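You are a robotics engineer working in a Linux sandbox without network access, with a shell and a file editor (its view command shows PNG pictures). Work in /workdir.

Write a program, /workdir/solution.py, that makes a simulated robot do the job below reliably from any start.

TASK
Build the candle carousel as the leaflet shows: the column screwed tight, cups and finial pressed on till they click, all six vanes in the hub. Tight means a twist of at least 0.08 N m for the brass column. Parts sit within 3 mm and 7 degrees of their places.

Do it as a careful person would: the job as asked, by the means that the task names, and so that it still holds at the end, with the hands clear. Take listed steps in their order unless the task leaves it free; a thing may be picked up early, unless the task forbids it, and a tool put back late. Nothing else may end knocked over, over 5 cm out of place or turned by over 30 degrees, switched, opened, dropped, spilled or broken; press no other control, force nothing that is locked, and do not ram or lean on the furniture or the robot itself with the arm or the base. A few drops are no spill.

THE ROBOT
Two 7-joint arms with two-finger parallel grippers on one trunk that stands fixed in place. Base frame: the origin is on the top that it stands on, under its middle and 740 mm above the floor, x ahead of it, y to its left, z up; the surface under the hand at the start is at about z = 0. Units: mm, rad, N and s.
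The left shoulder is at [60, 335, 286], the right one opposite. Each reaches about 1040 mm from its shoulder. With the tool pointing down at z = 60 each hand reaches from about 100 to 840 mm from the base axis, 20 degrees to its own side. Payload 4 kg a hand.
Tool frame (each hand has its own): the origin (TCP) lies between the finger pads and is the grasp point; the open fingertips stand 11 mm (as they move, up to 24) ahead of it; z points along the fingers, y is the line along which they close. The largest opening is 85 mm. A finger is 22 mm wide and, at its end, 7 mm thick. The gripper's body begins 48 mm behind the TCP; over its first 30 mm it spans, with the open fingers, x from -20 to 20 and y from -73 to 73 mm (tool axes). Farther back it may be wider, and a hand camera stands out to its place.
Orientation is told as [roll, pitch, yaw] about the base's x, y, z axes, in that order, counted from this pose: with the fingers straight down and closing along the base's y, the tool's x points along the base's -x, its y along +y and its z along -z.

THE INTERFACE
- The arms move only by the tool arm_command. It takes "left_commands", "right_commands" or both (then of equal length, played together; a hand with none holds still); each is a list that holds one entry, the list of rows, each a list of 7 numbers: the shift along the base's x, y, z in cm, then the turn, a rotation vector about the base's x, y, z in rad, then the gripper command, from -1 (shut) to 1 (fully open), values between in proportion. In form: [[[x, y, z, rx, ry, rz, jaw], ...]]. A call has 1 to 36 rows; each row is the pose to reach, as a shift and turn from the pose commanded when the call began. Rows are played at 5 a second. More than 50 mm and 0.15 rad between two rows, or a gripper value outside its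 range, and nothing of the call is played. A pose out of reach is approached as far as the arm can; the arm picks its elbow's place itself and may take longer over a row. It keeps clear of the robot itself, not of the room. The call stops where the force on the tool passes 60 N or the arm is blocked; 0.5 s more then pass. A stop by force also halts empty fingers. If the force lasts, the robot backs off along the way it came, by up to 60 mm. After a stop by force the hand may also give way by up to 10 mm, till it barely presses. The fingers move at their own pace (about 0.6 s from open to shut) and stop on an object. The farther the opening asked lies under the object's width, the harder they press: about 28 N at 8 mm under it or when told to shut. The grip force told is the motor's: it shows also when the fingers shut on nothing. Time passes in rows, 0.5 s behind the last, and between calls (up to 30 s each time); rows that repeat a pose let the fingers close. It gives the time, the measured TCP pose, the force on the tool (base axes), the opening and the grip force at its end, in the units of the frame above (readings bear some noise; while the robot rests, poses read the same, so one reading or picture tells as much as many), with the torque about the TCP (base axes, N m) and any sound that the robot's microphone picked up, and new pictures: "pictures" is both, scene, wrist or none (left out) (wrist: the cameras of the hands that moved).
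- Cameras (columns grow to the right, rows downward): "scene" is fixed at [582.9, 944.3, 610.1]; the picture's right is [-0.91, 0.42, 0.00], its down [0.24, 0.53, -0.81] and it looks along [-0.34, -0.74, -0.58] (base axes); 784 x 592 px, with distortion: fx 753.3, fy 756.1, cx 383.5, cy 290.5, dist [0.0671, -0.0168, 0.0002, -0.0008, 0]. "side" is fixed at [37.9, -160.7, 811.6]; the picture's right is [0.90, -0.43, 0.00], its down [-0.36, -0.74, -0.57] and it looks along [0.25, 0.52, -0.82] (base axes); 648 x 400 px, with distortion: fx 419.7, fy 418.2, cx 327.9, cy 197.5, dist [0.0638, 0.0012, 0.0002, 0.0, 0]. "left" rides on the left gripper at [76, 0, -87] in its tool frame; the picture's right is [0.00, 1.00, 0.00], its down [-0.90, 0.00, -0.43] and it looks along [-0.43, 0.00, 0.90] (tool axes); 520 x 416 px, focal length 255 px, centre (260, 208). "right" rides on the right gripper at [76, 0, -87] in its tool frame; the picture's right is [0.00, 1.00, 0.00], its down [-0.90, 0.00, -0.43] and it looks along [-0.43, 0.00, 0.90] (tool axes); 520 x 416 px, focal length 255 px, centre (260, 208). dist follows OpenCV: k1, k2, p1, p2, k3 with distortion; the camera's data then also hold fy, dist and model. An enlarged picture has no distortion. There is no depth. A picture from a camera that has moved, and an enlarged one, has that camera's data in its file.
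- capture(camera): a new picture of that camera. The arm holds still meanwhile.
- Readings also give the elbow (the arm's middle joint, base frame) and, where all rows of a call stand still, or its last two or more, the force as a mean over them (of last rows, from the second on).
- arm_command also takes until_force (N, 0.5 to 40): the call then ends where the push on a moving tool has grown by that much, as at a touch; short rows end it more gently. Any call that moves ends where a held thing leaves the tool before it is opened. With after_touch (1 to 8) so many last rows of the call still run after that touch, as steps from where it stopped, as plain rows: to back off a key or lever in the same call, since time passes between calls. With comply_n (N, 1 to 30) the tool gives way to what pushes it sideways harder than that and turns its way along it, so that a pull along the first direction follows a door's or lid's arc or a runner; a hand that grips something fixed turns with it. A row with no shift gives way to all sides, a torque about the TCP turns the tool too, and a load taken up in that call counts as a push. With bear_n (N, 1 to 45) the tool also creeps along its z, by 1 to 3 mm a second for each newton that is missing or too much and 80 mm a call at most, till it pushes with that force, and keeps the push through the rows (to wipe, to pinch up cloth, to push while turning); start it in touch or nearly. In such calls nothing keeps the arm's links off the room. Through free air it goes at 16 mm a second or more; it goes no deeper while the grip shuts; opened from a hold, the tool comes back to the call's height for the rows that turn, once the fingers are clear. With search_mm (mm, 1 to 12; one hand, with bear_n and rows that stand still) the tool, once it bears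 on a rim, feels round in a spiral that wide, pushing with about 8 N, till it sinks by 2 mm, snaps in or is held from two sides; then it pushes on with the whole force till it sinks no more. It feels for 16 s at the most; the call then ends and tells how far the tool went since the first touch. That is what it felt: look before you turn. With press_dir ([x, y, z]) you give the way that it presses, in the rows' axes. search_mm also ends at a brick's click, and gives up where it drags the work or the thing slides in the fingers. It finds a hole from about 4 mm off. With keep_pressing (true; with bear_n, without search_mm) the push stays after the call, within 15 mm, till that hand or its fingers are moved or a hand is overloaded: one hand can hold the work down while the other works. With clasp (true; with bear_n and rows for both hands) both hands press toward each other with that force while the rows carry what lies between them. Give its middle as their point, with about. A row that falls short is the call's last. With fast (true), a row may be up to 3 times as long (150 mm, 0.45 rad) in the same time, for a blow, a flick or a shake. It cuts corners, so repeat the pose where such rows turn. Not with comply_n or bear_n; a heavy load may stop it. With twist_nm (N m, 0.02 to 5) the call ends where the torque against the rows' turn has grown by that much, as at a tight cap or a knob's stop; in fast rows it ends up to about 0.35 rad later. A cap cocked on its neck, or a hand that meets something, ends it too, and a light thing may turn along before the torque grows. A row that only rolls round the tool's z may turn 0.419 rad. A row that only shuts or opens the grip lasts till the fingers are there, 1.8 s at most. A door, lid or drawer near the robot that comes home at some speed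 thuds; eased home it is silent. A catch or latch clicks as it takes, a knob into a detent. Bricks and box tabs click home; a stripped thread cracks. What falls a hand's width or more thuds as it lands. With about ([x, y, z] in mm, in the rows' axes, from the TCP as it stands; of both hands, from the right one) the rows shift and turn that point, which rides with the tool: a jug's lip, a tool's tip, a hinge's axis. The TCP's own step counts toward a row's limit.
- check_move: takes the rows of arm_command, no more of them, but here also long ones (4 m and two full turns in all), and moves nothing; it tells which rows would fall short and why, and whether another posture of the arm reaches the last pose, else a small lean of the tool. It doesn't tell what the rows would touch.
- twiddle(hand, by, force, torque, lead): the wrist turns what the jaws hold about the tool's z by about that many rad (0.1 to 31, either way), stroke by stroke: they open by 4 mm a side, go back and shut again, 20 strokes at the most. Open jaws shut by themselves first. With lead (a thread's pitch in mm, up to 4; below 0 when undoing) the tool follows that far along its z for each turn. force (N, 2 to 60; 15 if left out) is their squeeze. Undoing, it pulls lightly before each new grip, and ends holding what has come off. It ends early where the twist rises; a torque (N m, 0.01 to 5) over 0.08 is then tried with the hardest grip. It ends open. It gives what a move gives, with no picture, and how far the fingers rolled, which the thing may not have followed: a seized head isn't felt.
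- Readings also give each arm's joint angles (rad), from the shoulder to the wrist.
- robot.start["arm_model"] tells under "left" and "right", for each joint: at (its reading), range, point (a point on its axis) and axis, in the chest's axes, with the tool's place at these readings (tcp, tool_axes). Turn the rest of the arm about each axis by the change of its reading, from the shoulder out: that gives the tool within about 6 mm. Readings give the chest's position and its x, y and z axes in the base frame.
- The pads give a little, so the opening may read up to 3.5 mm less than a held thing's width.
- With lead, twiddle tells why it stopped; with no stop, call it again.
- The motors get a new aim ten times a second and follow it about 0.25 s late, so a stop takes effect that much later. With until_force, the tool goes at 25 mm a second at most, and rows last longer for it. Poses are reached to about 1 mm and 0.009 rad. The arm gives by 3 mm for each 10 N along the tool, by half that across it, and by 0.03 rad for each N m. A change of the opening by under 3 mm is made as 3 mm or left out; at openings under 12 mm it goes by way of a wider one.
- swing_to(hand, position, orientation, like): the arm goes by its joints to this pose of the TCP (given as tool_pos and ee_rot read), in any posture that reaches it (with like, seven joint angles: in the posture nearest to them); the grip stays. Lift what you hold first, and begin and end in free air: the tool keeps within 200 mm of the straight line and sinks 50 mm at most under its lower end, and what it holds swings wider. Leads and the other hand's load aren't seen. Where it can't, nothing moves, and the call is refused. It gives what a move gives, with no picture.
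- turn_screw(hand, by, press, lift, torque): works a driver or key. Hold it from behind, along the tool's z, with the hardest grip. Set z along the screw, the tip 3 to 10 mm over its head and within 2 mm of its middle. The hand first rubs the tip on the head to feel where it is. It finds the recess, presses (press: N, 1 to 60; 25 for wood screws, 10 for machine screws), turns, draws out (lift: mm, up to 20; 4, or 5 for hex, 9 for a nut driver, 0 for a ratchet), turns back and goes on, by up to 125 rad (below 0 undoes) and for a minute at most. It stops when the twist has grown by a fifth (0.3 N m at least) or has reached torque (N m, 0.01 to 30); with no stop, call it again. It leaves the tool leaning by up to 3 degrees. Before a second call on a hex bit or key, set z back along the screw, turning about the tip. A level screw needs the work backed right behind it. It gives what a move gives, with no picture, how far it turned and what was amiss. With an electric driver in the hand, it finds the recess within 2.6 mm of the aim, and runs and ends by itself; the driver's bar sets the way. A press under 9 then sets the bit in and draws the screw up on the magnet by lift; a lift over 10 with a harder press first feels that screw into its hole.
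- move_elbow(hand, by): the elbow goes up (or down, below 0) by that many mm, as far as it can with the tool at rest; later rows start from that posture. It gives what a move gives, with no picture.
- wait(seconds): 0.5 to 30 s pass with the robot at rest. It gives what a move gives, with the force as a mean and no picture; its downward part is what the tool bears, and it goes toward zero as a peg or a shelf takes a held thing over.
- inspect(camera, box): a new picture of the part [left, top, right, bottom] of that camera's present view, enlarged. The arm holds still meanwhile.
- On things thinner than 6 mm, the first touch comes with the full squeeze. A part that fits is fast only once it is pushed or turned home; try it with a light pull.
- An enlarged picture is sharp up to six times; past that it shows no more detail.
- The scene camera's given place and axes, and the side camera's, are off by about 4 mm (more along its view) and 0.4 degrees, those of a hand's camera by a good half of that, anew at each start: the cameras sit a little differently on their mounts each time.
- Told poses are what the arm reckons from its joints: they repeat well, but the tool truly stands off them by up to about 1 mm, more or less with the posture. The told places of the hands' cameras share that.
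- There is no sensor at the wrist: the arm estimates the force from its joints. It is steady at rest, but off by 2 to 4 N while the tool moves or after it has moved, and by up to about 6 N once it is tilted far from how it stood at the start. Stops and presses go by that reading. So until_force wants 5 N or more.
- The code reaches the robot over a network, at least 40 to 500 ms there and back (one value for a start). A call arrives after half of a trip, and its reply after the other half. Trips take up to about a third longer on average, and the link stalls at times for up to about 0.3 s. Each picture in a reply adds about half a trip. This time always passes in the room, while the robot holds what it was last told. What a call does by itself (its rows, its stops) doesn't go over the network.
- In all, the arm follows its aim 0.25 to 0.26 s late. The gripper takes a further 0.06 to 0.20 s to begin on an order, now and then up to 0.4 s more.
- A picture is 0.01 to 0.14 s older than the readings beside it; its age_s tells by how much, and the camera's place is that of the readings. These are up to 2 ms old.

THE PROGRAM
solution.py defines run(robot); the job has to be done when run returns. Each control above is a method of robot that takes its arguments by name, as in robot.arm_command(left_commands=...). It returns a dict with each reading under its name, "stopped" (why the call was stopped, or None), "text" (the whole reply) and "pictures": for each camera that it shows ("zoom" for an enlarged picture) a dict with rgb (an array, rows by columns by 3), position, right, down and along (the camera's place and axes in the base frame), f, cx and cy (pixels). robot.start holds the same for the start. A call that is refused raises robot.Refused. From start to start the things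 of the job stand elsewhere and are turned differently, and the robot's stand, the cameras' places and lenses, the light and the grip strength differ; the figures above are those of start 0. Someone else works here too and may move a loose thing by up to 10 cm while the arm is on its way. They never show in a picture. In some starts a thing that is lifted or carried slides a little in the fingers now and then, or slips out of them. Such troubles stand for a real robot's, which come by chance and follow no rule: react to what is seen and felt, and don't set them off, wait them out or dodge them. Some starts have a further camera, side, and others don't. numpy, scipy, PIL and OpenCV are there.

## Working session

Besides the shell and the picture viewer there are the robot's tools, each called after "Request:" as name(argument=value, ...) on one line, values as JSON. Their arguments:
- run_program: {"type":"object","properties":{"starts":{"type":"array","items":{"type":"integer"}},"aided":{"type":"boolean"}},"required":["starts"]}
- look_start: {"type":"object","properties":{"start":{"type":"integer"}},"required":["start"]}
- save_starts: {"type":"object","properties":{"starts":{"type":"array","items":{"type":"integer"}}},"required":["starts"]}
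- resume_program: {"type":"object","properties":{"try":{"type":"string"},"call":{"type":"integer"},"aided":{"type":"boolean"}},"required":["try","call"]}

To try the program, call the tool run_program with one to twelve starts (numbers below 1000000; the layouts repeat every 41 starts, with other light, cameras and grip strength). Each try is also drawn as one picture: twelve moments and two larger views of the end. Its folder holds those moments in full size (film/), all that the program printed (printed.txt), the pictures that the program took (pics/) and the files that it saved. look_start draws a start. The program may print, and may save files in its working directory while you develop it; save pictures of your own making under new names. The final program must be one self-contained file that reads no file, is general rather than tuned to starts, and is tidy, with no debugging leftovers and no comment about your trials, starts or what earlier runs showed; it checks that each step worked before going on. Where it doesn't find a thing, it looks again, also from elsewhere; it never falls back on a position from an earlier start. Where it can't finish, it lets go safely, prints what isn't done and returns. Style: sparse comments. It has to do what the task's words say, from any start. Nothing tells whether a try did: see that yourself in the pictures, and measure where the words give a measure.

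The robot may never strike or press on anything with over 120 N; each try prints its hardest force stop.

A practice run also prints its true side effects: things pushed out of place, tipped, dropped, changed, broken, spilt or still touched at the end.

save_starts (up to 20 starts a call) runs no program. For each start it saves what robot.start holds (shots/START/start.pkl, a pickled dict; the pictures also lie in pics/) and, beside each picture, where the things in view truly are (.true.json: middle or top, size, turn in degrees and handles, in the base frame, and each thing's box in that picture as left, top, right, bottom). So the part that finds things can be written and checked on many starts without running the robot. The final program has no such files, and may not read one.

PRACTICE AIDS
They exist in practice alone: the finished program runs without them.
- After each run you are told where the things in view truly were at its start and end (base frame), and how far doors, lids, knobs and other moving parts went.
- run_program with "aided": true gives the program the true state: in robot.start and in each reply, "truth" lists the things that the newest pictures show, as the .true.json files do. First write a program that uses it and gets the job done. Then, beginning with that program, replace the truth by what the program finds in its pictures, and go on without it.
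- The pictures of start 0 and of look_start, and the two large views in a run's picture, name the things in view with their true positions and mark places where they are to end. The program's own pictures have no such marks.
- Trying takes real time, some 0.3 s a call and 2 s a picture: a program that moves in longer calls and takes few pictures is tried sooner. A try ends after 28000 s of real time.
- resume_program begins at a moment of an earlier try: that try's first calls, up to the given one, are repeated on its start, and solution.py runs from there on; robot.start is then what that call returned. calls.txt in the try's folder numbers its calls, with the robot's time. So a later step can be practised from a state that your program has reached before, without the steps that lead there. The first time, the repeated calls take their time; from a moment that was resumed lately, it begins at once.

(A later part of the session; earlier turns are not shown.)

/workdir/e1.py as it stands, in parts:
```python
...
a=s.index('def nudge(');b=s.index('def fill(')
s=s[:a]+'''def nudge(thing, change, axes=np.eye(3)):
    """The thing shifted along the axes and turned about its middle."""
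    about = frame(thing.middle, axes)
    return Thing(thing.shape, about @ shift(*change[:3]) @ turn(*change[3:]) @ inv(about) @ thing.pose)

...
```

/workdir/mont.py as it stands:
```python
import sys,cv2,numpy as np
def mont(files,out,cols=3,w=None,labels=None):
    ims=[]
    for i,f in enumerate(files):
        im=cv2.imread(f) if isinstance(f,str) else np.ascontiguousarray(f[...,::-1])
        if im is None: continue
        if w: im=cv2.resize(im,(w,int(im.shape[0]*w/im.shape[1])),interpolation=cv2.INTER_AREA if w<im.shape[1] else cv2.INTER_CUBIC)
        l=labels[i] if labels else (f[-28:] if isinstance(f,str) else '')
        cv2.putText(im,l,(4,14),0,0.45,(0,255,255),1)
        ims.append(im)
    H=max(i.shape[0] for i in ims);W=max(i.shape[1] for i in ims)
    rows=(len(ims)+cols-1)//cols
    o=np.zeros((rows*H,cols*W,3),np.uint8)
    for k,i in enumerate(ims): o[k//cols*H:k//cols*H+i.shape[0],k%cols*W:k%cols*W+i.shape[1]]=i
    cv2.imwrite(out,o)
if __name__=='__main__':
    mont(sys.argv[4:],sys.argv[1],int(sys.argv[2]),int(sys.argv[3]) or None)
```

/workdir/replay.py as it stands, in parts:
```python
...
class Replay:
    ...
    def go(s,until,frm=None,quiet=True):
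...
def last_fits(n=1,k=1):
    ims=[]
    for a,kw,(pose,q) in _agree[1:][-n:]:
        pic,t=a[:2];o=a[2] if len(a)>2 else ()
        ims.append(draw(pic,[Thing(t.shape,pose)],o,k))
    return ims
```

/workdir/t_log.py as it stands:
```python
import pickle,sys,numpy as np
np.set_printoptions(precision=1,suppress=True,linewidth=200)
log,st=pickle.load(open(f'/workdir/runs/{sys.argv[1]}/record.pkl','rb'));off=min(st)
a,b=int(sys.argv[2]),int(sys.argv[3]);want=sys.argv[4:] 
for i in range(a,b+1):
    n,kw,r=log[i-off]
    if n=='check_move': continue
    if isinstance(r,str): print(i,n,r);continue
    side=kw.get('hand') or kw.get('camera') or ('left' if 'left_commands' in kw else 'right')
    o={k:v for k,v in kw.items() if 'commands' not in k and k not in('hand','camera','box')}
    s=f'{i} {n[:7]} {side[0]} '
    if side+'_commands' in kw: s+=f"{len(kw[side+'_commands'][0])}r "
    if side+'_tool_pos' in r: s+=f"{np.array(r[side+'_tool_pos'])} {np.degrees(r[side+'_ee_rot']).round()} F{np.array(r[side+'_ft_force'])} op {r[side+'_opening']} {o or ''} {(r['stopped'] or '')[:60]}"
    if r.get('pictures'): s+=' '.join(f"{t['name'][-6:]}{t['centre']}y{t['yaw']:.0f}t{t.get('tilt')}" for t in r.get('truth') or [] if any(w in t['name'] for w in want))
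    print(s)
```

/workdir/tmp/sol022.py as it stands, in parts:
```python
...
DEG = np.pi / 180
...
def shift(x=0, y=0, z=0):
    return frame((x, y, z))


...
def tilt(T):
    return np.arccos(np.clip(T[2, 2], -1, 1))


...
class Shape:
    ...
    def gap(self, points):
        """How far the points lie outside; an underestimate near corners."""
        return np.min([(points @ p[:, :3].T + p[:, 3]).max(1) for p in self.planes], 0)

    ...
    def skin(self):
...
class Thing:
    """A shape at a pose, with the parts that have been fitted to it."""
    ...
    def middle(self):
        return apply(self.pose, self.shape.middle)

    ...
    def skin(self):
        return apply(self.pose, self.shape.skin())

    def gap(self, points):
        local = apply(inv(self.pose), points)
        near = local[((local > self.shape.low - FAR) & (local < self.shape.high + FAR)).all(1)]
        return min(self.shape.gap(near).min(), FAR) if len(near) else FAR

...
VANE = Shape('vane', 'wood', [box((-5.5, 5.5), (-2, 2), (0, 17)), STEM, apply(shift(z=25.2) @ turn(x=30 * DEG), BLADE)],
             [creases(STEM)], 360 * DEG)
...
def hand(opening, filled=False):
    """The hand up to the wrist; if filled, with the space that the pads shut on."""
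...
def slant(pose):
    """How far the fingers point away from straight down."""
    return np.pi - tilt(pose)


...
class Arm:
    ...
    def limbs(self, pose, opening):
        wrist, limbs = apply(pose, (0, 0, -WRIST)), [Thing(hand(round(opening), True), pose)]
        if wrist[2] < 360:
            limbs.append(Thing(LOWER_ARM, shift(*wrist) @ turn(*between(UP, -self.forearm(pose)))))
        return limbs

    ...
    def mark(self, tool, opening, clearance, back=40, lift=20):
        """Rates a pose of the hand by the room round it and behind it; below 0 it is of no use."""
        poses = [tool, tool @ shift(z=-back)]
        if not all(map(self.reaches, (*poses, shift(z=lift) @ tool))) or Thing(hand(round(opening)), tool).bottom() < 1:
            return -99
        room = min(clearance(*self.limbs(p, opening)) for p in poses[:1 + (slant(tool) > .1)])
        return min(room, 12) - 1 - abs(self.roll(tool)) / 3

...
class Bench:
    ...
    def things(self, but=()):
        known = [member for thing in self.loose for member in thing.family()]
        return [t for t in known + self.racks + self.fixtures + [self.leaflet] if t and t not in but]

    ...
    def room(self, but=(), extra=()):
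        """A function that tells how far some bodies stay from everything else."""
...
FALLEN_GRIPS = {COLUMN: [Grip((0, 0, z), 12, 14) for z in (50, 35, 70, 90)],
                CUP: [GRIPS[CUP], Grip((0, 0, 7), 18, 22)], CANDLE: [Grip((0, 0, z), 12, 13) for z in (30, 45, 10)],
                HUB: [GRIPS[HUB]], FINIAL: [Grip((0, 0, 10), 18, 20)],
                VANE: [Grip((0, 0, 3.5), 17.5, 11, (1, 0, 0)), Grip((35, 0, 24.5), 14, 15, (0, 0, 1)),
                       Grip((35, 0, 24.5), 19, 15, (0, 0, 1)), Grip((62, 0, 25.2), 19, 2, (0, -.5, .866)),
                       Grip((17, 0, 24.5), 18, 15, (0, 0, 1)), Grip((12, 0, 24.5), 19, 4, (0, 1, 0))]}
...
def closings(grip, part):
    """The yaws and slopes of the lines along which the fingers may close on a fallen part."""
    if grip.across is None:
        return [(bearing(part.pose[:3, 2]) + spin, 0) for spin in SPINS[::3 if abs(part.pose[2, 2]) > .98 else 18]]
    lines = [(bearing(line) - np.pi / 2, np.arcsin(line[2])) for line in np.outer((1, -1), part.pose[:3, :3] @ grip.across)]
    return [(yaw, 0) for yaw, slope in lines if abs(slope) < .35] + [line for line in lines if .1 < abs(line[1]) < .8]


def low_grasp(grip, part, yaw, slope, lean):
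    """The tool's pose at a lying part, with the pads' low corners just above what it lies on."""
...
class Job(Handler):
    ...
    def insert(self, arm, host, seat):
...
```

View /workdir/runs/022_start22/film.png

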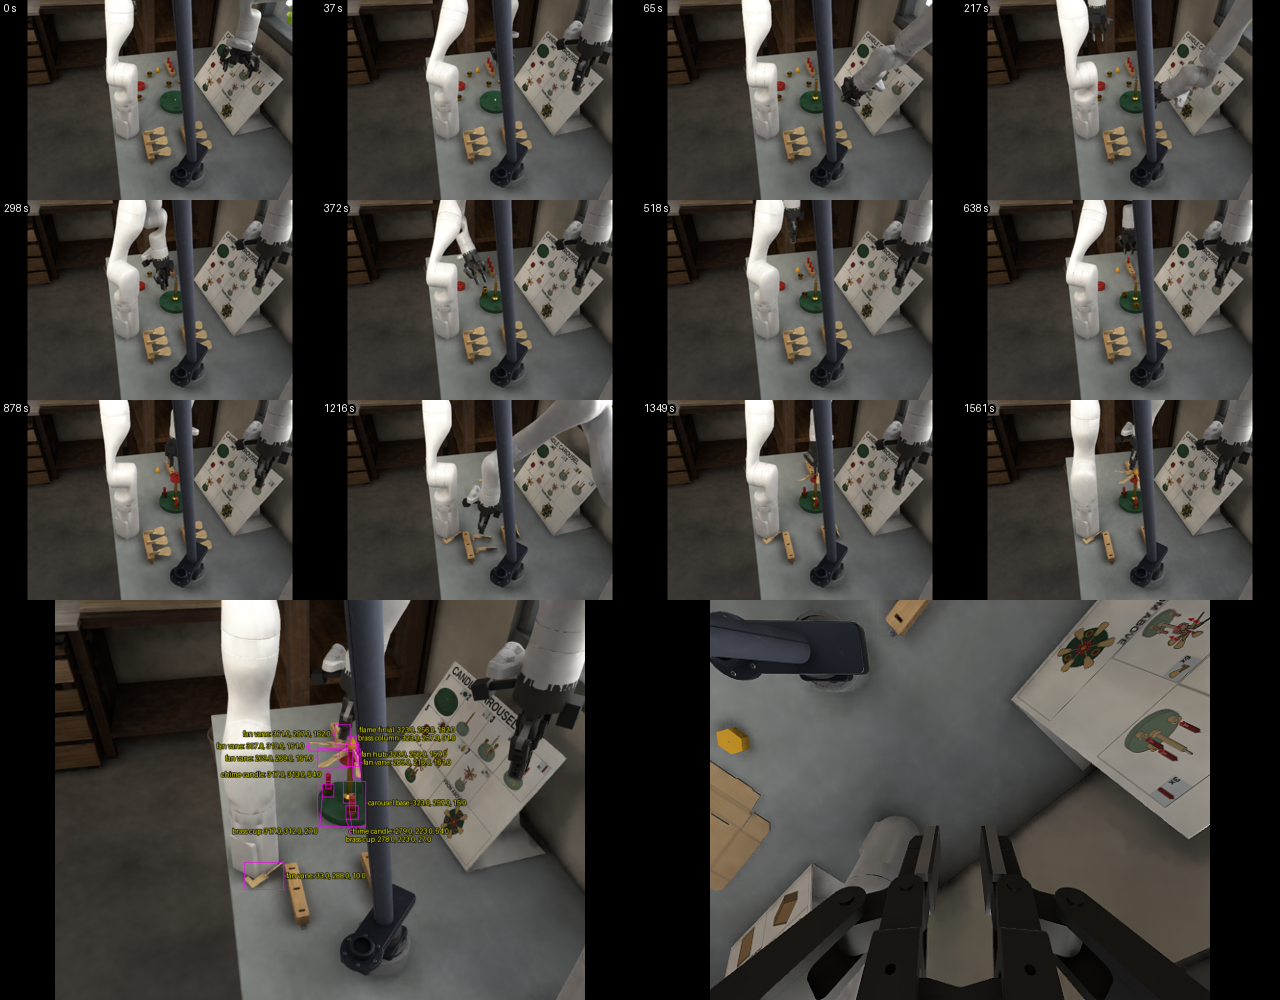

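```bash
cd /workdir && grep -v "check_move\|advance\|heard\|move_elbow\|confirm base\|view " runs/022_start22/log.txt | awk '/PICK right vane/{f=1} f' | cut -c1-170 | head -42; for s in 4 9 27; do echo; echo == $s; grep  "MISHAP\|DROP\|SHOVE\|PUT\|MEET\|NO ROUTE\|swing" runs/022_start$s/log.txt | cut -c1-150; done
```

```text
[638 923s] PICK right vane [ 64.8 240.9   8. ] tilt 2 lean 22 yaw -45
[642 928s]   confirm vane 0.79 at [ 89.1 214.5  24.1] err [ 0.1 -0.5  0.1] tilt 2.0/2 yaw -45/-45.0
[653 940s] DROP vane at [118.  209.2 152.6]
[654 943s] MISHAP the vane slipped out of the fingers
[673 958s]   STRAY vane 0.51 bottom 0.8 up [ 0.2 -1.  -0. ] at [ 85.1 173.   12.1] err [ 0.1 -1.   2.1] tilt 91.2/90 yaw -77/-77.0
[675 958s] PICK right vane [ 25.8 202.3   8. ] tilt 2 lean 2 yaw -45
[680 978s]   confirm vane 0.80 at [ 50.3 175.5  24.1] err [-0.7 -0.5  0.1] tilt 2.0/2 yaw -45/-45.0
[692 990s] DROP vane at [ 29.9 195.7 209.8]
[693 993s] MISHAP the vane slipped out of the fingers
[706 999s]   STRAY vane 0.29 bottom -3.0 up [-0.3  0.9 -0.3] at [ 24.9 277.2  20.2] err [ -8.1 -10.8  10.2] tilt 109.9/90 yaw 156/-18.0
[712 1010s]   reject vane 0.27 at [ 34.6 269.   24.1] err [  1.6 -19.   14.1] tilt 2.0/90 yaw 160/-18.0
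[722 1016s]   STRAY vane 0.26 bottom -2.5 up [-0.4 -0.7  0.6] at [ 33.6 286.4  11. ] err [ 0.6 -1.6  1. ] tilt 50.9/90 yaw 156/-18.0
[736 1032s]   STRAY vane 0.54 bottom 0.5 up [ 0.2  1.  -0.1] at [ 34.5 287.8  11.4] err [ 1.5 -0.2  1.4] tilt 92.9/90 yaw -18/-18.0
[738 1032s] PICK right vane [-12.9 163.5   8. ] tilt 2 lean 2 yaw -45
[742 1044s]   confirm vane 0.80 at [ 11.5 136.5  24.1] err [-0.5 -0.5  0.1] tilt 2.0/2 yaw -45/-45.0
[752 1055s] DROP vane at [ 99.2 174.2 128.7]
[753 1058s] MISHAP the vane slipped out of the fingers
[773 1072s]   STRAY vane 0.43 bottom -1.2 up [ 0.2 -1.  -0.1] at [ 91.4 180.4  10.5] err [ 0.4 -1.6  0.5] tilt 93.8/90 yaw -72/-74.0
[775 1072s] PICK right vane [180.4 124.2   8. ] tilt 2 lean 2 yaw -45
[780 1089s]   confirm vane 0.78 at [206.   97.7  24.1] err [ 0.  -0.3  0.1] tilt 2.0/2 yaw -45/-45.0
[793 1103s]   load vane 0.54 moved [0.  0.2 0.1] at [361.5 201.9 203.1] err [ 0.5 -0.1  3.1] tilt 0.4/4 yaw -24/-24.0 op 3.9
[793 1103s]   confirm hub 0.68 at [323.8 253.5 157. ] err [-0.2  0.5  0. ] tilt 1.8/0 yaw -25/155.0
[797 1112s]   feel off [ 0.3 -0.1  0.7]
[800 1115s]   confirm vane 0.67 at [373.5 231.  160.4] err [-0.5 -0.   1.4] tilt 1.5/5 yaw -24/-24.0
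[802 1115s] PICK right vane [141.5  85.6   8. ] tilt 2 lean 2 yaw -45
[807 1120s]   confirm vane 0.78 at [167.2  58.8  24.1] err [ 0.2 -0.2  0.1] tilt 2.0/2 yaw -45/-45.0
[816 1131s] stopped arm_command stopped in row 10 (right hand): the held thing left the tool; the commanded pose is now th
[816 1131s] MISHAP the vane slipped out of the fingers
[816 1131s] LOOK_OVER
[837 1144s]   STRAY vane 0.62 bottom -0.6 up [ 0.2 -1.   0. ] at [208.5  87.4  10.5] err [-0.5  0.4  0.5] tilt 89.4/90 yaw -140/-140.0
[843 1158s]   reject vane 0.08 at [ 84.6 102.7  24.1] err [ 35.6 -29.3  14.1] tilt 2.0/90 yaw 140/-63.0
[855 1162s]   STRAY vane 0.55 bottom -0.8 up [ 0.2 -1.  -0. ] at [ 48.8 130.9   9.8] err [-0.2 -1.1 -0.2] tilt 90.2/90 yaw -63/-63.0
[857 1162s] PICK right vane [102.7  46.9   8. ] tilt 2 lean 2 yaw -45
[862 1177s]   confirm vane 0.81 at [128.6  19.8  24.1] err [ 0.6 -0.2  0.1] tilt 2.0/2 yaw -45/-45.0
[874 1193s]   load vane 0.61 moved [-0.5  0.4  0.1] at [259.3 248.1 205.3] err [-0.7  0.1 -0.7] tilt 1.9/2 yaw 156/156.0 op 3.9
[874 1193s]   confirm hub 0.69 at [323.3 253.1 157. ] err [ 0.3 -0.9  0. ] tilt 2.0/3 yaw -25/156.0
[881 1205s]   feel off [-0.5  0.   0.2]
[884 1207s]   confirm vane 0.79 at [272.1 276.2 162. ] err [-0.9 -0.8 -1. ] tilt 1.0/1 yaw 156/156.0
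[884 1207s] RESCUE vane
[884 1207s] RESCUE vane
[885 1207s] PICK right vane [ 64.2 209.7   3. ] tilt 90 lean 7 yaw -73
[890 1216s]   confirm vane 0.67 at [ 91.2 181.2  10.1] err [ 0.2 -0.8  0.1] tilt 89.9/90 yaw -74/-74.0

== 4
[48 55s] DROP column at [422.2 320.6 140.1]
[49 58s] MISHAP the column slipped out of the fingers
[126 300s] PUT base [328. 248.  15.] tilt 0 drop 0.0 lean 1
[269 506s] DROP candle at [451.9 306.1 107.1]
[270 510s] MISHAP the candle slipped out of the fingers
[394 680s] DROP hub at [257.7 340.3 136.3]
[395 683s] MISHAP the hub slipped out of the fingers
[447 758s] DROP finial at [280.  438.5  74.1]
[448 760s] MISHAP the finial slipped out of the fingers
[484 805s] PUT finial [245.  455.   22.9] tilt 15 drop 5.6 lean 51
[557 918s] DROP vane at [209.8 207.  182.3]
[558 922s] MISHAP the vane slipped out of the fingers
[648 1047s] DROP vane at [245.8 154.7 139.7]
[649 1050s] MISHAP the vane slipped out of the fingers
[722 1150s] MISHAP the vane slipped out of the fingers
[750 1180s] DROP vane at [110.9  35.6  83.2]
[751 1183s] MISHAP the vane slipped out of the fingers
[803 1252s] MISHAP the vane lies askew in the fingers
[803 1252s] PUT_ASIDE 
[807 1258s] PUT vane [420.  420.   15.7] tilt 96 drop 0.0 lean 0
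[873 1361s]   MEET 0.63 [201.  151.9 233. ] slants 59 58 shifted [0. 0. 0.] at [223.7 123.2 220.1] err [ 0.7 -0.8  0.1] tilt 57.9/57 yaw -90/-89.0
[931 1453s]   MEET 0.75 [290.7 177.9 231.9] slants 48 49 shifted [0. 0. 0.] at [262.9 200.7 211.1] err [-0.1  0.7  0.1] tilt 50.3/50 yaw 107/107.0
[949 1481s] SHOVE vane
[1003 1537s]   swing_to left [142.1, 368.9, 697.0]
[1049 1593s] MISHAP the hands could not meet
[1049 1593s] PUT_ASIDE 
[1050 1593s] PUT vane [385.  455.   26.6] tilt 90 drop 0.0 lean 0
[1050 1593s] NO ROUTE left [116.5  -5.9  54.4]
[1122 1735s]   MEET 0.68 [209.2 153.6 233.4] slants 45 46 shifted [0. 0. 0.] at [220.8 187.7 219.8] err [ 0.8 -0.3 -0.2] tilt 46.4/45 yaw 103/102.0

== 9
[46 49s] DROP column at [452.1 293.2 133.4]
[47 51s] MISHAP the column slipped out of the fingers
[135 299s] PUT base [312. 224.  15.] tilt 0 drop 0.0 lean 0
[162 328s] DROP cup at [321.5 290.9 150. ]
[163 333s] MISHAP the cup slipped out of the fingers
[273 486s] PUT cup [315. 420.  14.] tilt 90 drop 0.0 lean 45
[317 549s] PUT cup [315. 350.  12.] tilt 0 drop -0.0 lean 45
[343 592s] MISHAP the cup is not where it was
[455 747s] DROP candle at [550.8 423.8 117.2]
[456 750s] MISHAP the candle slipped out of the fingers
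[560 885s] MISHAP the finial did not go in
[600 933s] DROP vane at [201.8 202.9 200. ]
[601 937s] MISHAP the vane slipped out of the fingers
[636 979s] DROP vane at [ 31.4 194.6 163.6]
[637 981s] MISHAP the vane slipped out of the fingers
[673 1019s] DROP vane at [ -8.3 155.8  83.6]
[674 1021s] MISHAP the vane slipped out of the fingers
[808 1207s] SHOVE vane
[808 1207s] SHOVE vane
[840 1249s] SHOVE vane
[840 1249s] SHOVE vane
[855 1286s]   swing_to right [42.0, -387.0, 701.9]
[878 1306s] SHOVE vane
[878 1306s] SHOVE vane
[895 1352s]   swing_to right [39.1, -384.8, 703.0]
[916 1369s] SHOVE vane
[916 1369s] SHOVE vane
[947 1424s] SHOVE vane
[947 1424s] SHOVE vane
[977 1474s] SHOVE vane
[977 1474s] SHOVE vane
[1012 1527s] SHOVE vane
[1012 1527s] SHOVE vane
[1027 1566s]   swing_to right [40.9, -386.3, 702.0]
[1048 1583s] SHOVE vane
[1048 1583s] SHOVE vane
[1079 1638s] SHOVE vane
[1079 1638s] SHOVE vane
[1109 1688s] SHOVE vane
[1109 1688s] SHOVE vane
[1138 1737s] SHOVE vane
[1138 1737s] SHOVE vane
[1168 1787s] SHOVE vane
[1168 1787s] SHOVE vane
[1198 1838s] SHOVE vane
[1198 1838s] SHOVE vane
[1228 1887s] SHOVE vane
[1228 1887s] SHOVE vane
[1257 1938s] SHOVE vane
[1257 1938s] SHOVE vane
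[1287 1987s] SHOVE vane
[1287 1987s] SHOVE vane
[1317 2037s] SHOVE vane
[1317 2037s] SHOVE vane
[1346 2086s] SHOVE vane
[1346 2086s] SHOVE vane
[1384 2140s] SHOVE vane
[1384 2140s] SHOVE vane
[1399 2178s]   swing_to right [41.0, -383.9, 703.0]
[1421 2196s] SHOVE vane
[1500 2315s]   MEET 0.70 [211.   56.5 234.2] slants 52 51 shifted [0. 0. 0.] at [240.   36.4 217.4] err [ 0.  -0.6  0.4] tilt 50.4/51 yaw -70/-70.0
[1555 2412s]   MEET 0.79 [390.5 197.3 307.3] slants 48 47 shifted [0. 0. 0.] at [421.8 211.2 288.8] err [-0.2  0.2 -0.2] tilt 47.2/47 yaw -11/-10.0

== 27
[107 260s] PUT base [312. 232.  15.] tilt 0 drop -0.0 lean 0
[129 282s] DROP cup at [384.  347.7  64.6]
[130 285s] MISHAP the cup slipped out of the fingers
[156 317s] MISHAP the cup is not where it was
[272 464s] PUT cup [420.  420.   14.4] tilt 15 drop 0.0 lean 45
[437 696s] DROP hub at [265.4 456.6  58.7]
[438 698s] MISHAP the hub slipped out of the fingers
[530 812s] DROP vane at [138.1 207.2 166.7]
[531 816s] MISHAP the vane slipped out of the fingers
[567 859s] DROP vane at [ 31.5 194.3 209.1]
[568 862s] MISHAP the vane slipped out of the fingers
[598 890s] DROP vane at [ 57.5 163.7 115.4]
[599 893s] MISHAP the vane slipped out of the fingers
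[746 1094s]   MEET 0.71 [288.1 177.6 233.2] slants 48 47 shifted [0. 0. 0.] at [261.3 201.3 212.1] err [-0.7  0.3  0.1] tilt 47.7/48 yaw 107/107.0
[766 1122s] SHOVE vane
[835 1226s]   MEET 0.64 [215.4 103.6 219.3] slants 46 47 shifted [0. 0. 0.] at [244.   77.4 203.9] err [ 0.  -0.6 -0.1] tilt 45.1/43 yaw -71/-70.0
[883 1298s] MISHAP the vane lies askew in the fingers
[883 1298s] PUT_ASIDE 
[887 1308s] PUT vane [140.  210.   13.8] tilt 90 drop -0.0 lean 0
[948 1400s]   MEET 0.78 [273.5 191.5 219.3] slants 45 47 shifted [0. 0. 0.] at [254.8 159.6 205. ] err [-0.2 -0.4  0. ] tilt 47.1/46 yaw -89/-89.0
```

```bash
cd /workdir && cat > /tmp/b.py <<'EOF'
exec(open('/workdir/replay.py').read())
R=Replay('022_start22')
for i in (1038,1049,1096,1135):
    n,kw,r=R.log[i]
    print(i,n,[ (t['centre'],t['yaw'],t.get('tilt')) for t in r.get('truth',[]) if 'vane' in t['name'] or 'hub' in t['name']])
for i in list(range(1040,1046))+list(range(1123,1134)):
    n,kw,r=R.log[i]
    if n=='arm_command': print(i,np.array(r['left_tool_pos']),np.array(r['left_ee_rot'])/DEG,np.array(r['left_ft_force']),np.array(r['left_wrist_torque'])*1000,r['left_opening'])
job=R.go(1039)
ims=last_fits(2,2)
job=R.go(1050)
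ims+=last_fits(2,2)
mont(ims,'/workdir/tmp/a.png',2) if 0 else None
import inspect;print(inspect.getsource(mont))
print(inspect.getsource(draw) if 0 else '')
pickle.dump(ims,open('/tmp/ims.pkl','wb'))
EOF
python /tmp/b.py 2>&1 | cut -c1-400
```

```text
1038 inspect [([323.0, 254.0, 157.0], 159.0, 1), ([367.0, 288.0, 161.0], 39.0, 3), ([33.0, 288.0, 10.0], -18.0, 90), ([280.0, 219.0, 162.0], -141.0, 1), ([375.0, 234.0, 161.0], -21.0, 3), ([347.0, 312.0, 205.0], 99.0, 4), ([272.0, 274.0, 162.0], 159.0, 2)]
1049 inspect [([324.0, 254.0, 157.0], 160.0, 1), ([367.0, 290.0, 160.0], 40.0, 3), ([33.0, 288.0, 10.0], -18.0, 90), ([281.0, 219.0, 162.0], -140.0, 1), ([376.0, 235.0, 161.0], -20.0, 3), ([345.0, 315.0, 205.0], 102.0, 2), ([272.0, 274.0, 162.0], 160.0, 2)]
1096 inspect [([323.0, 257.0, 157.0], 164.0, 1), ([363.0, 295.0, 161.0], 44.0, 2), ([33.0, 288.0, 10.0], -18.0, 90), ([283.0, 218.0, 162.0], -136.0, 2), ([377.0, 241.0, 161.0], -16.0, 3), ([343.0, 316.0, 205.0], 103.0, 2), ([270.0, 272.0, 162.0], 164.0, 2)]
1135 inspect [([323.0, 256.0, 157.0], 167.0, 1), ([361.0, 297.0, 162.0], 47.0, 2), ([33.0, 288.0, 10.0], -18.0, 90), ([285.0, 216.0, 161.0], -133.0, 3), ([377.0, 244.0, 162.0], -13.0, 2), ([307.0, 310.0, 161.0], 107.0, 3), ([269.0, 269.0, 161.0], 167.0, 3)]
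1040 [321.1 276.7 208.9] [ -1.   10.1 -78.2] [ 1.8  0.1 -0.1] [-100.  460.  300.] 3.9
1041 [321.2 276.4 208. ] [ -0.7  10.7 -78.2] [ 1.8 -0.3 -1.4] [ 20. 250. 330.] 3.9
1042 [320.7 276.4 195.6] [ -1.1  10.5 -78.3] [ 2.2 -0.5  0.8] [  0. 310. 210.] 3.9
1043 [320.5 276.1 192.5] [ -1.1  10.4 -78.2] [1.4 1.6 1.1] [-150.  280.  320.] 3.9
1044 [321.6 276.7 208.2] [ -1.   10.3 -78.2] [ 1.7  0.  -1.1] [  0. 260. 120.] 3.9
1045 [321.2 276.4 229.5] [ -0.6  10.4 -78.5] [ 1.1  0.3 -1.6] [-20. 140. 150.] 3.9
1123 [317.2 279.  208.6] [ -0.3  10.9 -73.6] [ 2.2  0.2 -0.7] [-120.  110.  100.] 3.9
1124 [316.3 278.8 208.5] [ -0.3  10.9 -73.6] [ 2.3  0.2 -0.4] [-150.  150.  130.] 3.9
1125 [317.5 278.  194.4] [ -0.3  10.9 -73.6] [ 0.9 -0.5  1.2] [ 70. -80. 150.] 3.9
1126 [317.1 278.1 194.3] [ -0.3  10.9 -73.6] [1.4 0.1 4.2] [-60. 250. 220.] 3.9
1127 [317.4 278.6 206.5] [ -0.3  10.9 -73.1] [ 1.4 -1.  -1. ] [140. 280. 140.] 3.9
1128 [316.8 277.4 208.4] [ -0.3  10.9 -73.6] [ 2.3  0.5 -0.6] [-70. 450. 210.] 3.9
1129 [317.6 276.4 208.1] [ -0.3  10.9 -73.6] [ 2.2  0.9 -0.4] [-90. 400. 130.] 3.9
1130 [318.  277.8 208.2] [ -0.8  10.8 -73.6] [ 2.3 -0.7 -0.4] [120. 380. 100.] 3.9
1131 [317.1 277.3 208.3] [ -0.3  10.9 -73.6] [ 2.7  0.3 -0.2] [-190.  440.  170.] 3.9
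1132 [317.4 277.6 188.4] [ -0.2  10.5 -73. ] [ 2.3 -0.3  1.2] [ 50. 250. 260.] 3.9
1133 [317.4 277.6 188.4] [ -0.2  10.5 -73.1] [ 2.2 -0.4  1.2] [ 50. 240. 240.] 12.9
def mont(files,out,cols=3,w=None,labels=None):
    ims=[]
    for i,f in enumerate(files):
        im=cv2.imread(f) if isinstance(f,str) else np.ascontiguousarray(f[...,::-1])
        if im is None: continue
        if w: im=cv2.resize(im,(w,int(im.shape[0]*w/im.shape[1])),interpolation=cv2.INTER_AREA if w<im.shape[1] else cv2.INTER_CUBIC)
        l=labels[i] if labels else (f[-28:] if isinstance(f,str) else '')
        cv2.putText(im,l,(4,14),0,0.45,(0,255,255),1)
        ims.append(im)
    H=max(i.shape[0] for i in ims);W=max(i.shape[1] for i in ims)
    rows=(len(ims)+cols-1)//cols
    o=np.zeros((rows*H,cols*W,3),np.uint8)
    for k,i in enumerate(ims): o[k//cols*H:k//cols*H+i.shape[0],k%cols*W:k%cols*W+i.shape[1]]=i
    cv2.imwrite(out,o)
```

```bash
cd /workdir && cat > /tmp/b.py <<'EOF'
import pickle,sys;sys.path.insert(0,'/workdir')
from mont import mont
ims=pickle.load(open('/tmp/ims.pkl','rb'));print([i.shape for i in ims])
mont(ims,'/workdir/tmp/a.png',2,700)
EOF
python /tmp/b.py
```

```text
[(832, 1040, 3), (832, 1040, 3), (832, 1040, 3), (832, 1040, 3)]
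```

View /workdir/tmp/a.png

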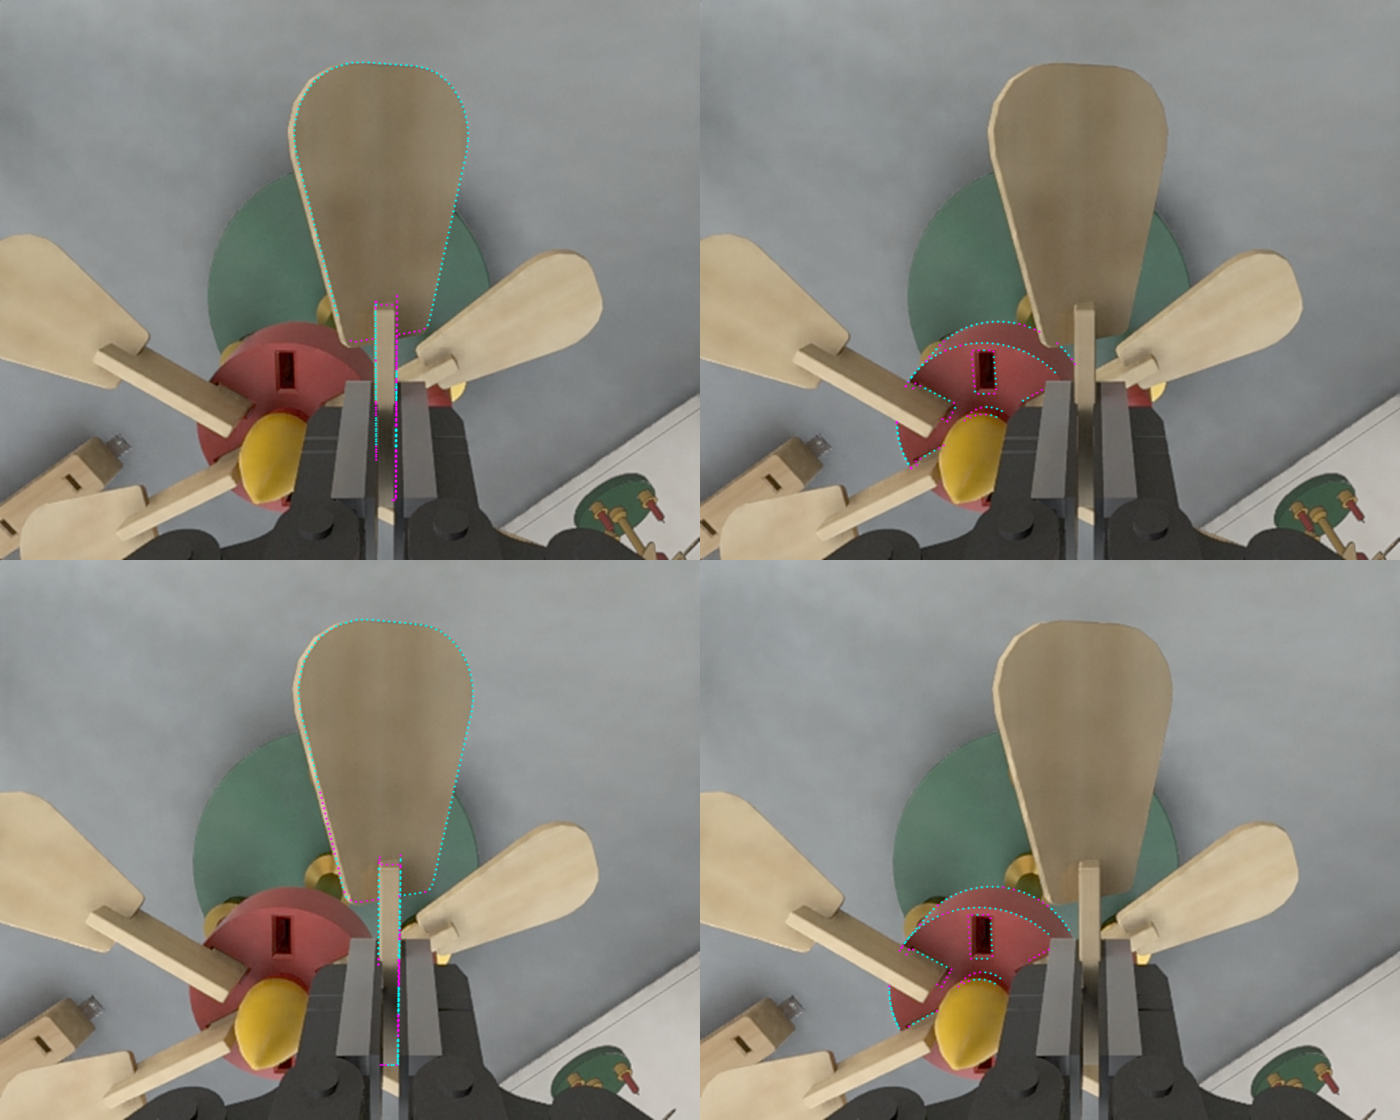

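```bash
cd /workdir && grep -v "advance\|heard\|move_elbow\|confirm base\|view " runs/022_start9/log.txt | awk '/\[674 /{f=1} f' | grep -v "PICK right vane .* tilt 2 \|load vane\|confirm hub\|RESCUE" | cut -c1-170 | head -60; python t_log.py 022_start9 920 950 | cut -c1-200
```

```text
[674 1021s] MISHAP the vane slipped out of the fingers
[681 1026s]   reject vane 0.19 at [ 10.5 154.3  24.1] err [-7.5 12.3  6.1] tilt 2.0/43 yaw -40/-44.0
[691 1031s]   STRAY vane 0.60 bottom 1.3 up [-0.5 -0.4  0.7] at [ 17.6 142.9  19. ] err [-0.4  0.9  1. ] tilt 42.9/43 yaw -44/-44.0
[693 1031s] PICK right vane [-16.3 163.7  24.6] tilt 43 lean 43 yaw -35
[698 1045s]   confirm vane 0.75 at [ 17.8 142.6  18. ] err [-0.2  0.6  0. ] tilt 42.8/43 yaw -44/-44.0
[717 1073s]   feel off [0.1 0.2 3. ]
[721 1081s]   confirm vane 0.64 at [321.9 168.3 161.2] err [-0.1  0.3  3.2] tilt 0.9/5 yaw -84/-85.0
[729 1091s]   confirm vane 0.76 at [206.   98.1  24.1] err [0.  0.1 0.1] tilt 2.0/2 yaw -45/-45.0
[746 1119s]   feel off [ 0.  -0.2  0.3]
[749 1122s]   confirm vane 0.73 at [311.2 279.8 164.2] err [0.2 0.8 2.2] tilt 2.5/2 yaw 96/96.0
[756 1130s]   confirm vane 0.79 at [167.2  59.1  24.1] err [0.2 0.1 0.1] tilt 2.0/2 yaw -45/-45.0
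[775 1158s]   feel off [0.3 0.5 3.2]
[779 1165s]   confirm vane 0.66 at [368.8 201.8 162.7] err [ 0.8 -0.2  3.7] tilt 0.5/5 yaw -23/-24.0
[787 1176s]   confirm vane 0.80 at [128.7  19.9  24.1] err [ 0.7 -0.1  0.1] tilt 2.0/2 yaw -45/-45.0
[805 1204s]   feel off [-0.  -0.8  0.3]
[808 1207s]   confirm vane 0.80 at [265.8 246.4 162.5] err [-0.2 -0.6  0.5] tilt 1.1/1 yaw 156/155.0
[808 1207s] SHOVE vane
[808 1207s] SHOVE vane
[815 1219s]   feel off [-0.9 -0.7 -0.4]
[816 1224s]   feel off [ 1.3  0.6 -0.5]
[817 1226s] LOOK_OVER
[840 1249s]   STRAY vane 0.61 bottom -1.1 up [-0.   0.7 -0.7] at [156.4 193.5  10.4] err [-0.6  0.5 -0.6] tilt 132.5/133 yaw -2/-2.0
[840 1249s] SHOVE vane
[840 1249s] SHOVE vane
[845 1268s]   feel off [1.1 0.1 0.7]
[846 1273s]   feel off [-0.1 -0.6 -0.4]
[847 1275s] LOOK_OVER
[848 1275s] check_move right hand would fall short: row 2, 3, 4 (row 2: the arm would meet the other arm; short by 75.0 mm and 0.0 rad; another posture of the arm reaches
[849 1275s] check_move right hand would fall short: row 2, 3, 4 (row 2: the arm would meet the other arm; short by 75.0 mm and 0.0 rad; another posture of the arm reaches
[850 1275s] check_move right hand would fall short: row 2, 3, 4 (row 2: the arm would meet the other arm; short by 75.0 mm and 0.0 rad; another posture of the arm reaches
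[851 1275s] check_move right hand would fall short: row 2, 3, 4 (row 2: the arm would meet the other arm; short by 75.0 mm and 0.0 rad; another posture of the arm reaches
[852 1275s] check_move right hand would fall short: row 2, 3 (row 2: the arm would meet the other arm; short by 75.0 mm and 0.0 rad; another posture of the arm reaches th
[853 1275s] check_move right hand would fall short: row 2, 3 (row 2: the arm would meet the other arm; short by 75.0 mm and 0.0 rad; another posture of the arm reaches th
[855 1286s]   swing_to right [42.0, -387.0, 701.9]
[878 1306s]   STRAY vane 0.56 bottom 1.0 up [ 0.   0.7 -0.7] at [157.2 193.8  13.1] err [0.2 0.8 2.1] tilt 132.3/133 yaw -3/-2.0
[878 1306s] SHOVE vane
[878 1306s] SHOVE vane
[885 1334s]   feel off [-0.2  0.2  0. ]
[886 1338s]   feel off [ 0.1 -0.7  0.2]
[887 1340s] LOOK_OVER
[888 1340s] check_move right hand would fall short: row 2, 3 (row 2: the arm would meet the other arm; short by 73.0 mm and 0.0 rad; another posture of the arm reaches th
[889 1340s] check_move right hand would fall short: row 2, 3 (row 2: the arm would meet the other arm; short by 73.0 mm and 0.0 rad; another posture of the arm reaches th
[890 1340s] check_move right hand would fall short: row 2, 3 (row 2: the arm would meet the other arm; short by 73.0 mm and 0.0 rad; another posture of the arm reaches th
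[891 1340s] check_move right hand would fall short: row 2, 3 (row 2: the arm would meet the other arm; short by 73.0 mm and 0.0 rad; another posture of the arm reaches th
[892 1340s] check_move right hand would fall short: row 2, 3 (row 2: the arm would meet the other arm; short by 73.0 mm and 0.0 rad; another posture of the arm reaches th
[893 1340s] check_move right hand would fall short: row 2, 3 (row 2: the arm would meet the other arm; short by 73.0 mm and 0.0 rad; another posture of the arm reaches th
[895 1352s]   swing_to right [39.1, -384.8, 703.0]
[916 1369s]   STRAY vane 0.55 bottom -0.1 up [ 0.   0.7 -0.7] at [157.  194.   12.1] err [0.  1.  1.1] tilt 132.8/133 yaw -3/-2.0
[916 1369s] SHOVE vane
[916 1369s] SHOVE vane
[923 1397s]   feel off [0.1 0.3 0.8]
[924 1402s]   feel off [ 0.5  0.1 -0.8]
[925 1404s] LOOK_OVER
[947 1424s]   STRAY vane 0.61 bottom 0.0 up [ 0.   0.7 -0.7] at [156.3 193.5  11.9] err [-0.7  0.5  0.9] tilt 131.5/133 yaw -2/-2.0
[947 1424s] SHOVE vane
[947 1424s] SHOVE vane
[952 1445s]   feel off [ 0.7  0.1 -0.5]
[953 1450s]   feel off [0.1 0.7 0.6]
[954 1452s] LOOK_OVER
[977 1474s]   STRAY vane 0.61 bottom -0.1 up [ 0.   0.7 -0.7] at [156.6 193.8  11.6] err [-0.4 -0.2  0.6] tilt 132.3/133 yaw -2/-2.0
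922 arm_com r 12r [129.5 199.7  92.7] [  0.  19. -90.] F[ 0.1 -2.9 -1.5] op 0.0  
923 arm_com r 16r [130.5 200.4  48.8] [  0.  20. -90.] F[-1.2 -2.7 -0.8] op 0.0 {'until_force': 7} 
924 arm_com r 21r [130.9 260.2  47.2] [ -0.  20. -90.] F[ 0.5 -2.6  0.3] op 0.0 {'until_force': 9} 
925 arm_com r 6r [130.6 259.7  84.1] [ -0.  20. -90.] F[-0.5 -2.5 -1.6] op 0.0  
928 arm_com r 6r [131.5 200.8 243.7] [ -0.  20. -90.] F[-0.6 -1.8 -1.1] op 0.0  
929 arm_com r 1r [131.5 200.9 243.4] [ -0.  20. -90.] F[-0.7 -1.8 -1.1] op 84.7  
930 arm_com r 10r [284.1 256.  254.3] [  0.   0. -45.] F[-0.2 -1.1 -0.6] op 84.7  
931 inspect r 
934 arm_com r 23r [196.6 224.7 255.3] [ -0.  -0. 149.] F[-0.4 -3.2 -0.4] op 84.7  
935 arm_com r 3r [187.6 222.4 255.4] [  0.   0. 135.] F[ 0.4 -4.  -2. ] op 84.7  
936 capture r 
939 inspect r 
940 inspect r 
942 arm_com r 4r [138.  135.1 254.7] [  0.   0. 135.] F[ 1.5 -2.2 -0.5] op 84.7  
943 capture r 
944 inspect r 
946 arm_com r 4r [237.9 136.5 255.5] [  0.   0. 135.] F[-0.6 -1.3 -2.2] op 84.7  
947 inspect r 
950 arm_com r 1r [237.8 136.6 255.7] [  0.   0. 135.] F[-0.8 -1.7 -1.9] op 0.0  
```

```bash
cd /workdir && cat > /tmp/b.py <<'EOF'
exec(open('/workdir/replay.py').read())
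R=Replay('022_start9')
print(sorted(k for k in R.states if k>800)[:8])
job=R.go(917,847+0 if 847 in R.states else None) if 0 else None
job=R.go(947)
for t in job.loose: print(t.shape.name,t.pose[:3,3],t.middle,tilt(t.pose)/DEG,t.doubt)
job=R.go(948)
for t in job.loose: print(t.shape.name,t.pose[:3,3],t.middle,tilt(t.pose)/DEG,t.doubt)
print([r.middle for r in job.racks])
v=[t for t in job.loose if t.shape is VANE and t.middle[0]>140][0]
print(v.pose)
cl=job.room(but=[v]);skin=v.skin()
for grip in FALLEN_GRIPS[VANE]:
  for lean in np.arange(-45,53,7.5)*DEG:
    for yaw,slope in closings(grip,v):
        tool=low_grasp(grip,v,yaw,slope,lean)
        if tool is None or slant(tool)>54*DEG: continue
        load=Thing(VANE,inv(tool)@v.pose)
        g1=Thing(hand(round(grip.width+12)),tool).gap(skin);g2=hand(round(grip.width+3)).gap(load.skin()).min()
        if g1<0 or (g2<0 and grip.width>5): continue
        out=[]
        for arm in job.arms:
            m=arm.mark(tool,grip.width+12,cl)
            who=''
            if m>-99:
                L=arm.limbs(tool,grip.width+12)+arm.limbs(tool@shift(z=-40),grip.width+12)
                who=min(((min(b.gap(t.skin()) for b in L),t.shape.name) for t in job.things([v,job.leaflet])))
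                who=f'{who[1]} {who[0]:.0f}'
            out.append(f'{m:.0f} {who}')
        print(grip.contact,f'l{lean/DEG:.0f} y{yaw/DEG:.0f} s{slope/DEG:.0f}',out)
EOF
python /tmp/b.py 2>&1 | cut -c1-200
```

```text
[808, 817, 847, 887, 925, 954, 984, 1019]
base [316.7 224.2   0. ] [316.8 224.2  15. ] 7.244509618354404e-06 0
vane [102.7 205.5  23.3] [126.1 174.9  11.4] 133.01389340996343 0.2
vane [120.2 207.9  23.3] [156.1 193.6  11.4] 133.01389340996653 0.2
base [316.7 224.2   0. ] [316.8 224.2  15. ] 7.244509618354404e-06 0
vane [102.7 205.5  23.3] [126.1 174.9  11.4] 133.01389340996343 0.2
vane [120.2 207.9  23.3] [156.1 193.6  11.4] 133.01389340996653 0.2
[array([569.7, 436.5,  10. ]), array([537.7, 404.9,  10. ]), array([122.2,  65.7,  10. ]), array([161. , 104.7,  10. ]), array([  5.4, 182.3,  10. ]), array([ 44.2, 221.2,  10. ])]
[[  1.   -0.   -0.  120.2]
 [ -0.   -0.7  -0.7 207.9]
 [  0.    0.7  -0.7  23.3]
 [  0.    0.    0.    1. ]]
(0, 0, 3.5) l-45 y-92 s0 ['-99 ', '-99 ']
(0, 0, 3.5) l-45 y88 s0 ['-4 vane -3', '-99 ']
(0, 0, 3.5) l-38 y-92 s0 ['-99 ', '-99 ']
(0, 0, 3.5) l-38 y88 s0 ['-3 vane -2', '-99 ']
(0, 0, 3.5) l-30 y-92 s0 ['-99 ', '-42 pedestal -41']
(0, 0, 3.5) l-30 y88 s0 ['-3 vane -2', '-99 ']
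(0, 0, 3.5) l-22 y-92 s0 ['-99 ', '-42 pedestal -41']
(0, 0, 3.5) l-22 y88 s0 ['-4 vane -2', '-99 ']
(0, 0, 3.5) l-15 y-92 s0 ['-99 ', '-38 pedestal -37']
(0, 0, 3.5) l-15 y88 s0 ['-99 ', '-99 ']
(0, 0, 3.5) l-7 y-92 s0 ['-99 ', '-18 pedestal -17']
(0, 0, 3.5) l-7 y88 s0 ['-99 ', '-99 ']
(0, 0, 3.5) l0 y-92 s0 ['-99 ', '-3 vane -2']
(0, 0, 3.5) l0 y88 s0 ['-99 ', '-99 ']
(0, 0, 3.5) l7 y-92 s0 ['-99 ', '-3 vane -2']
(0, 0, 3.5) l7 y88 s0 ['-99 ', '-99 ']
(0, 0, 3.5) l15 y-92 s0 ['-99 ', '-3 vane -2']
(0, 0, 3.5) l15 y88 s0 ['-99 ', '-99 ']
(0, 0, 3.5) l22 y-92 s0 ['-99 ', '-3 vane -2']
(0, 0, 3.5) l22 y88 s0 ['-99 ', '-99 ']
(0, 0, 3.5) l30 y-92 s0 ['-99 ', '-3 vane -2']
(0, 0, 3.5) l30 y88 s0 ['-99 ', '-99 ']
(0, 0, 3.5) l38 y-92 s0 ['-99 ', '-3 vane -2']
(0, 0, 3.5) l38 y88 s0 ['-99 ', '-99 ']
(0, 0, 3.5) l45 y-92 s0 ['-99 ', '-4 vane -3']
(0, 0, 3.5) l45 y88 s0 ['-99 ', '-99 ']
(0, 0, 3.5) l52 y-92 s0 ['-99 ', '-4 vane -3']
(0, 0, 3.5) l52 y88 s0 ['-99 ', '-99 ']
```

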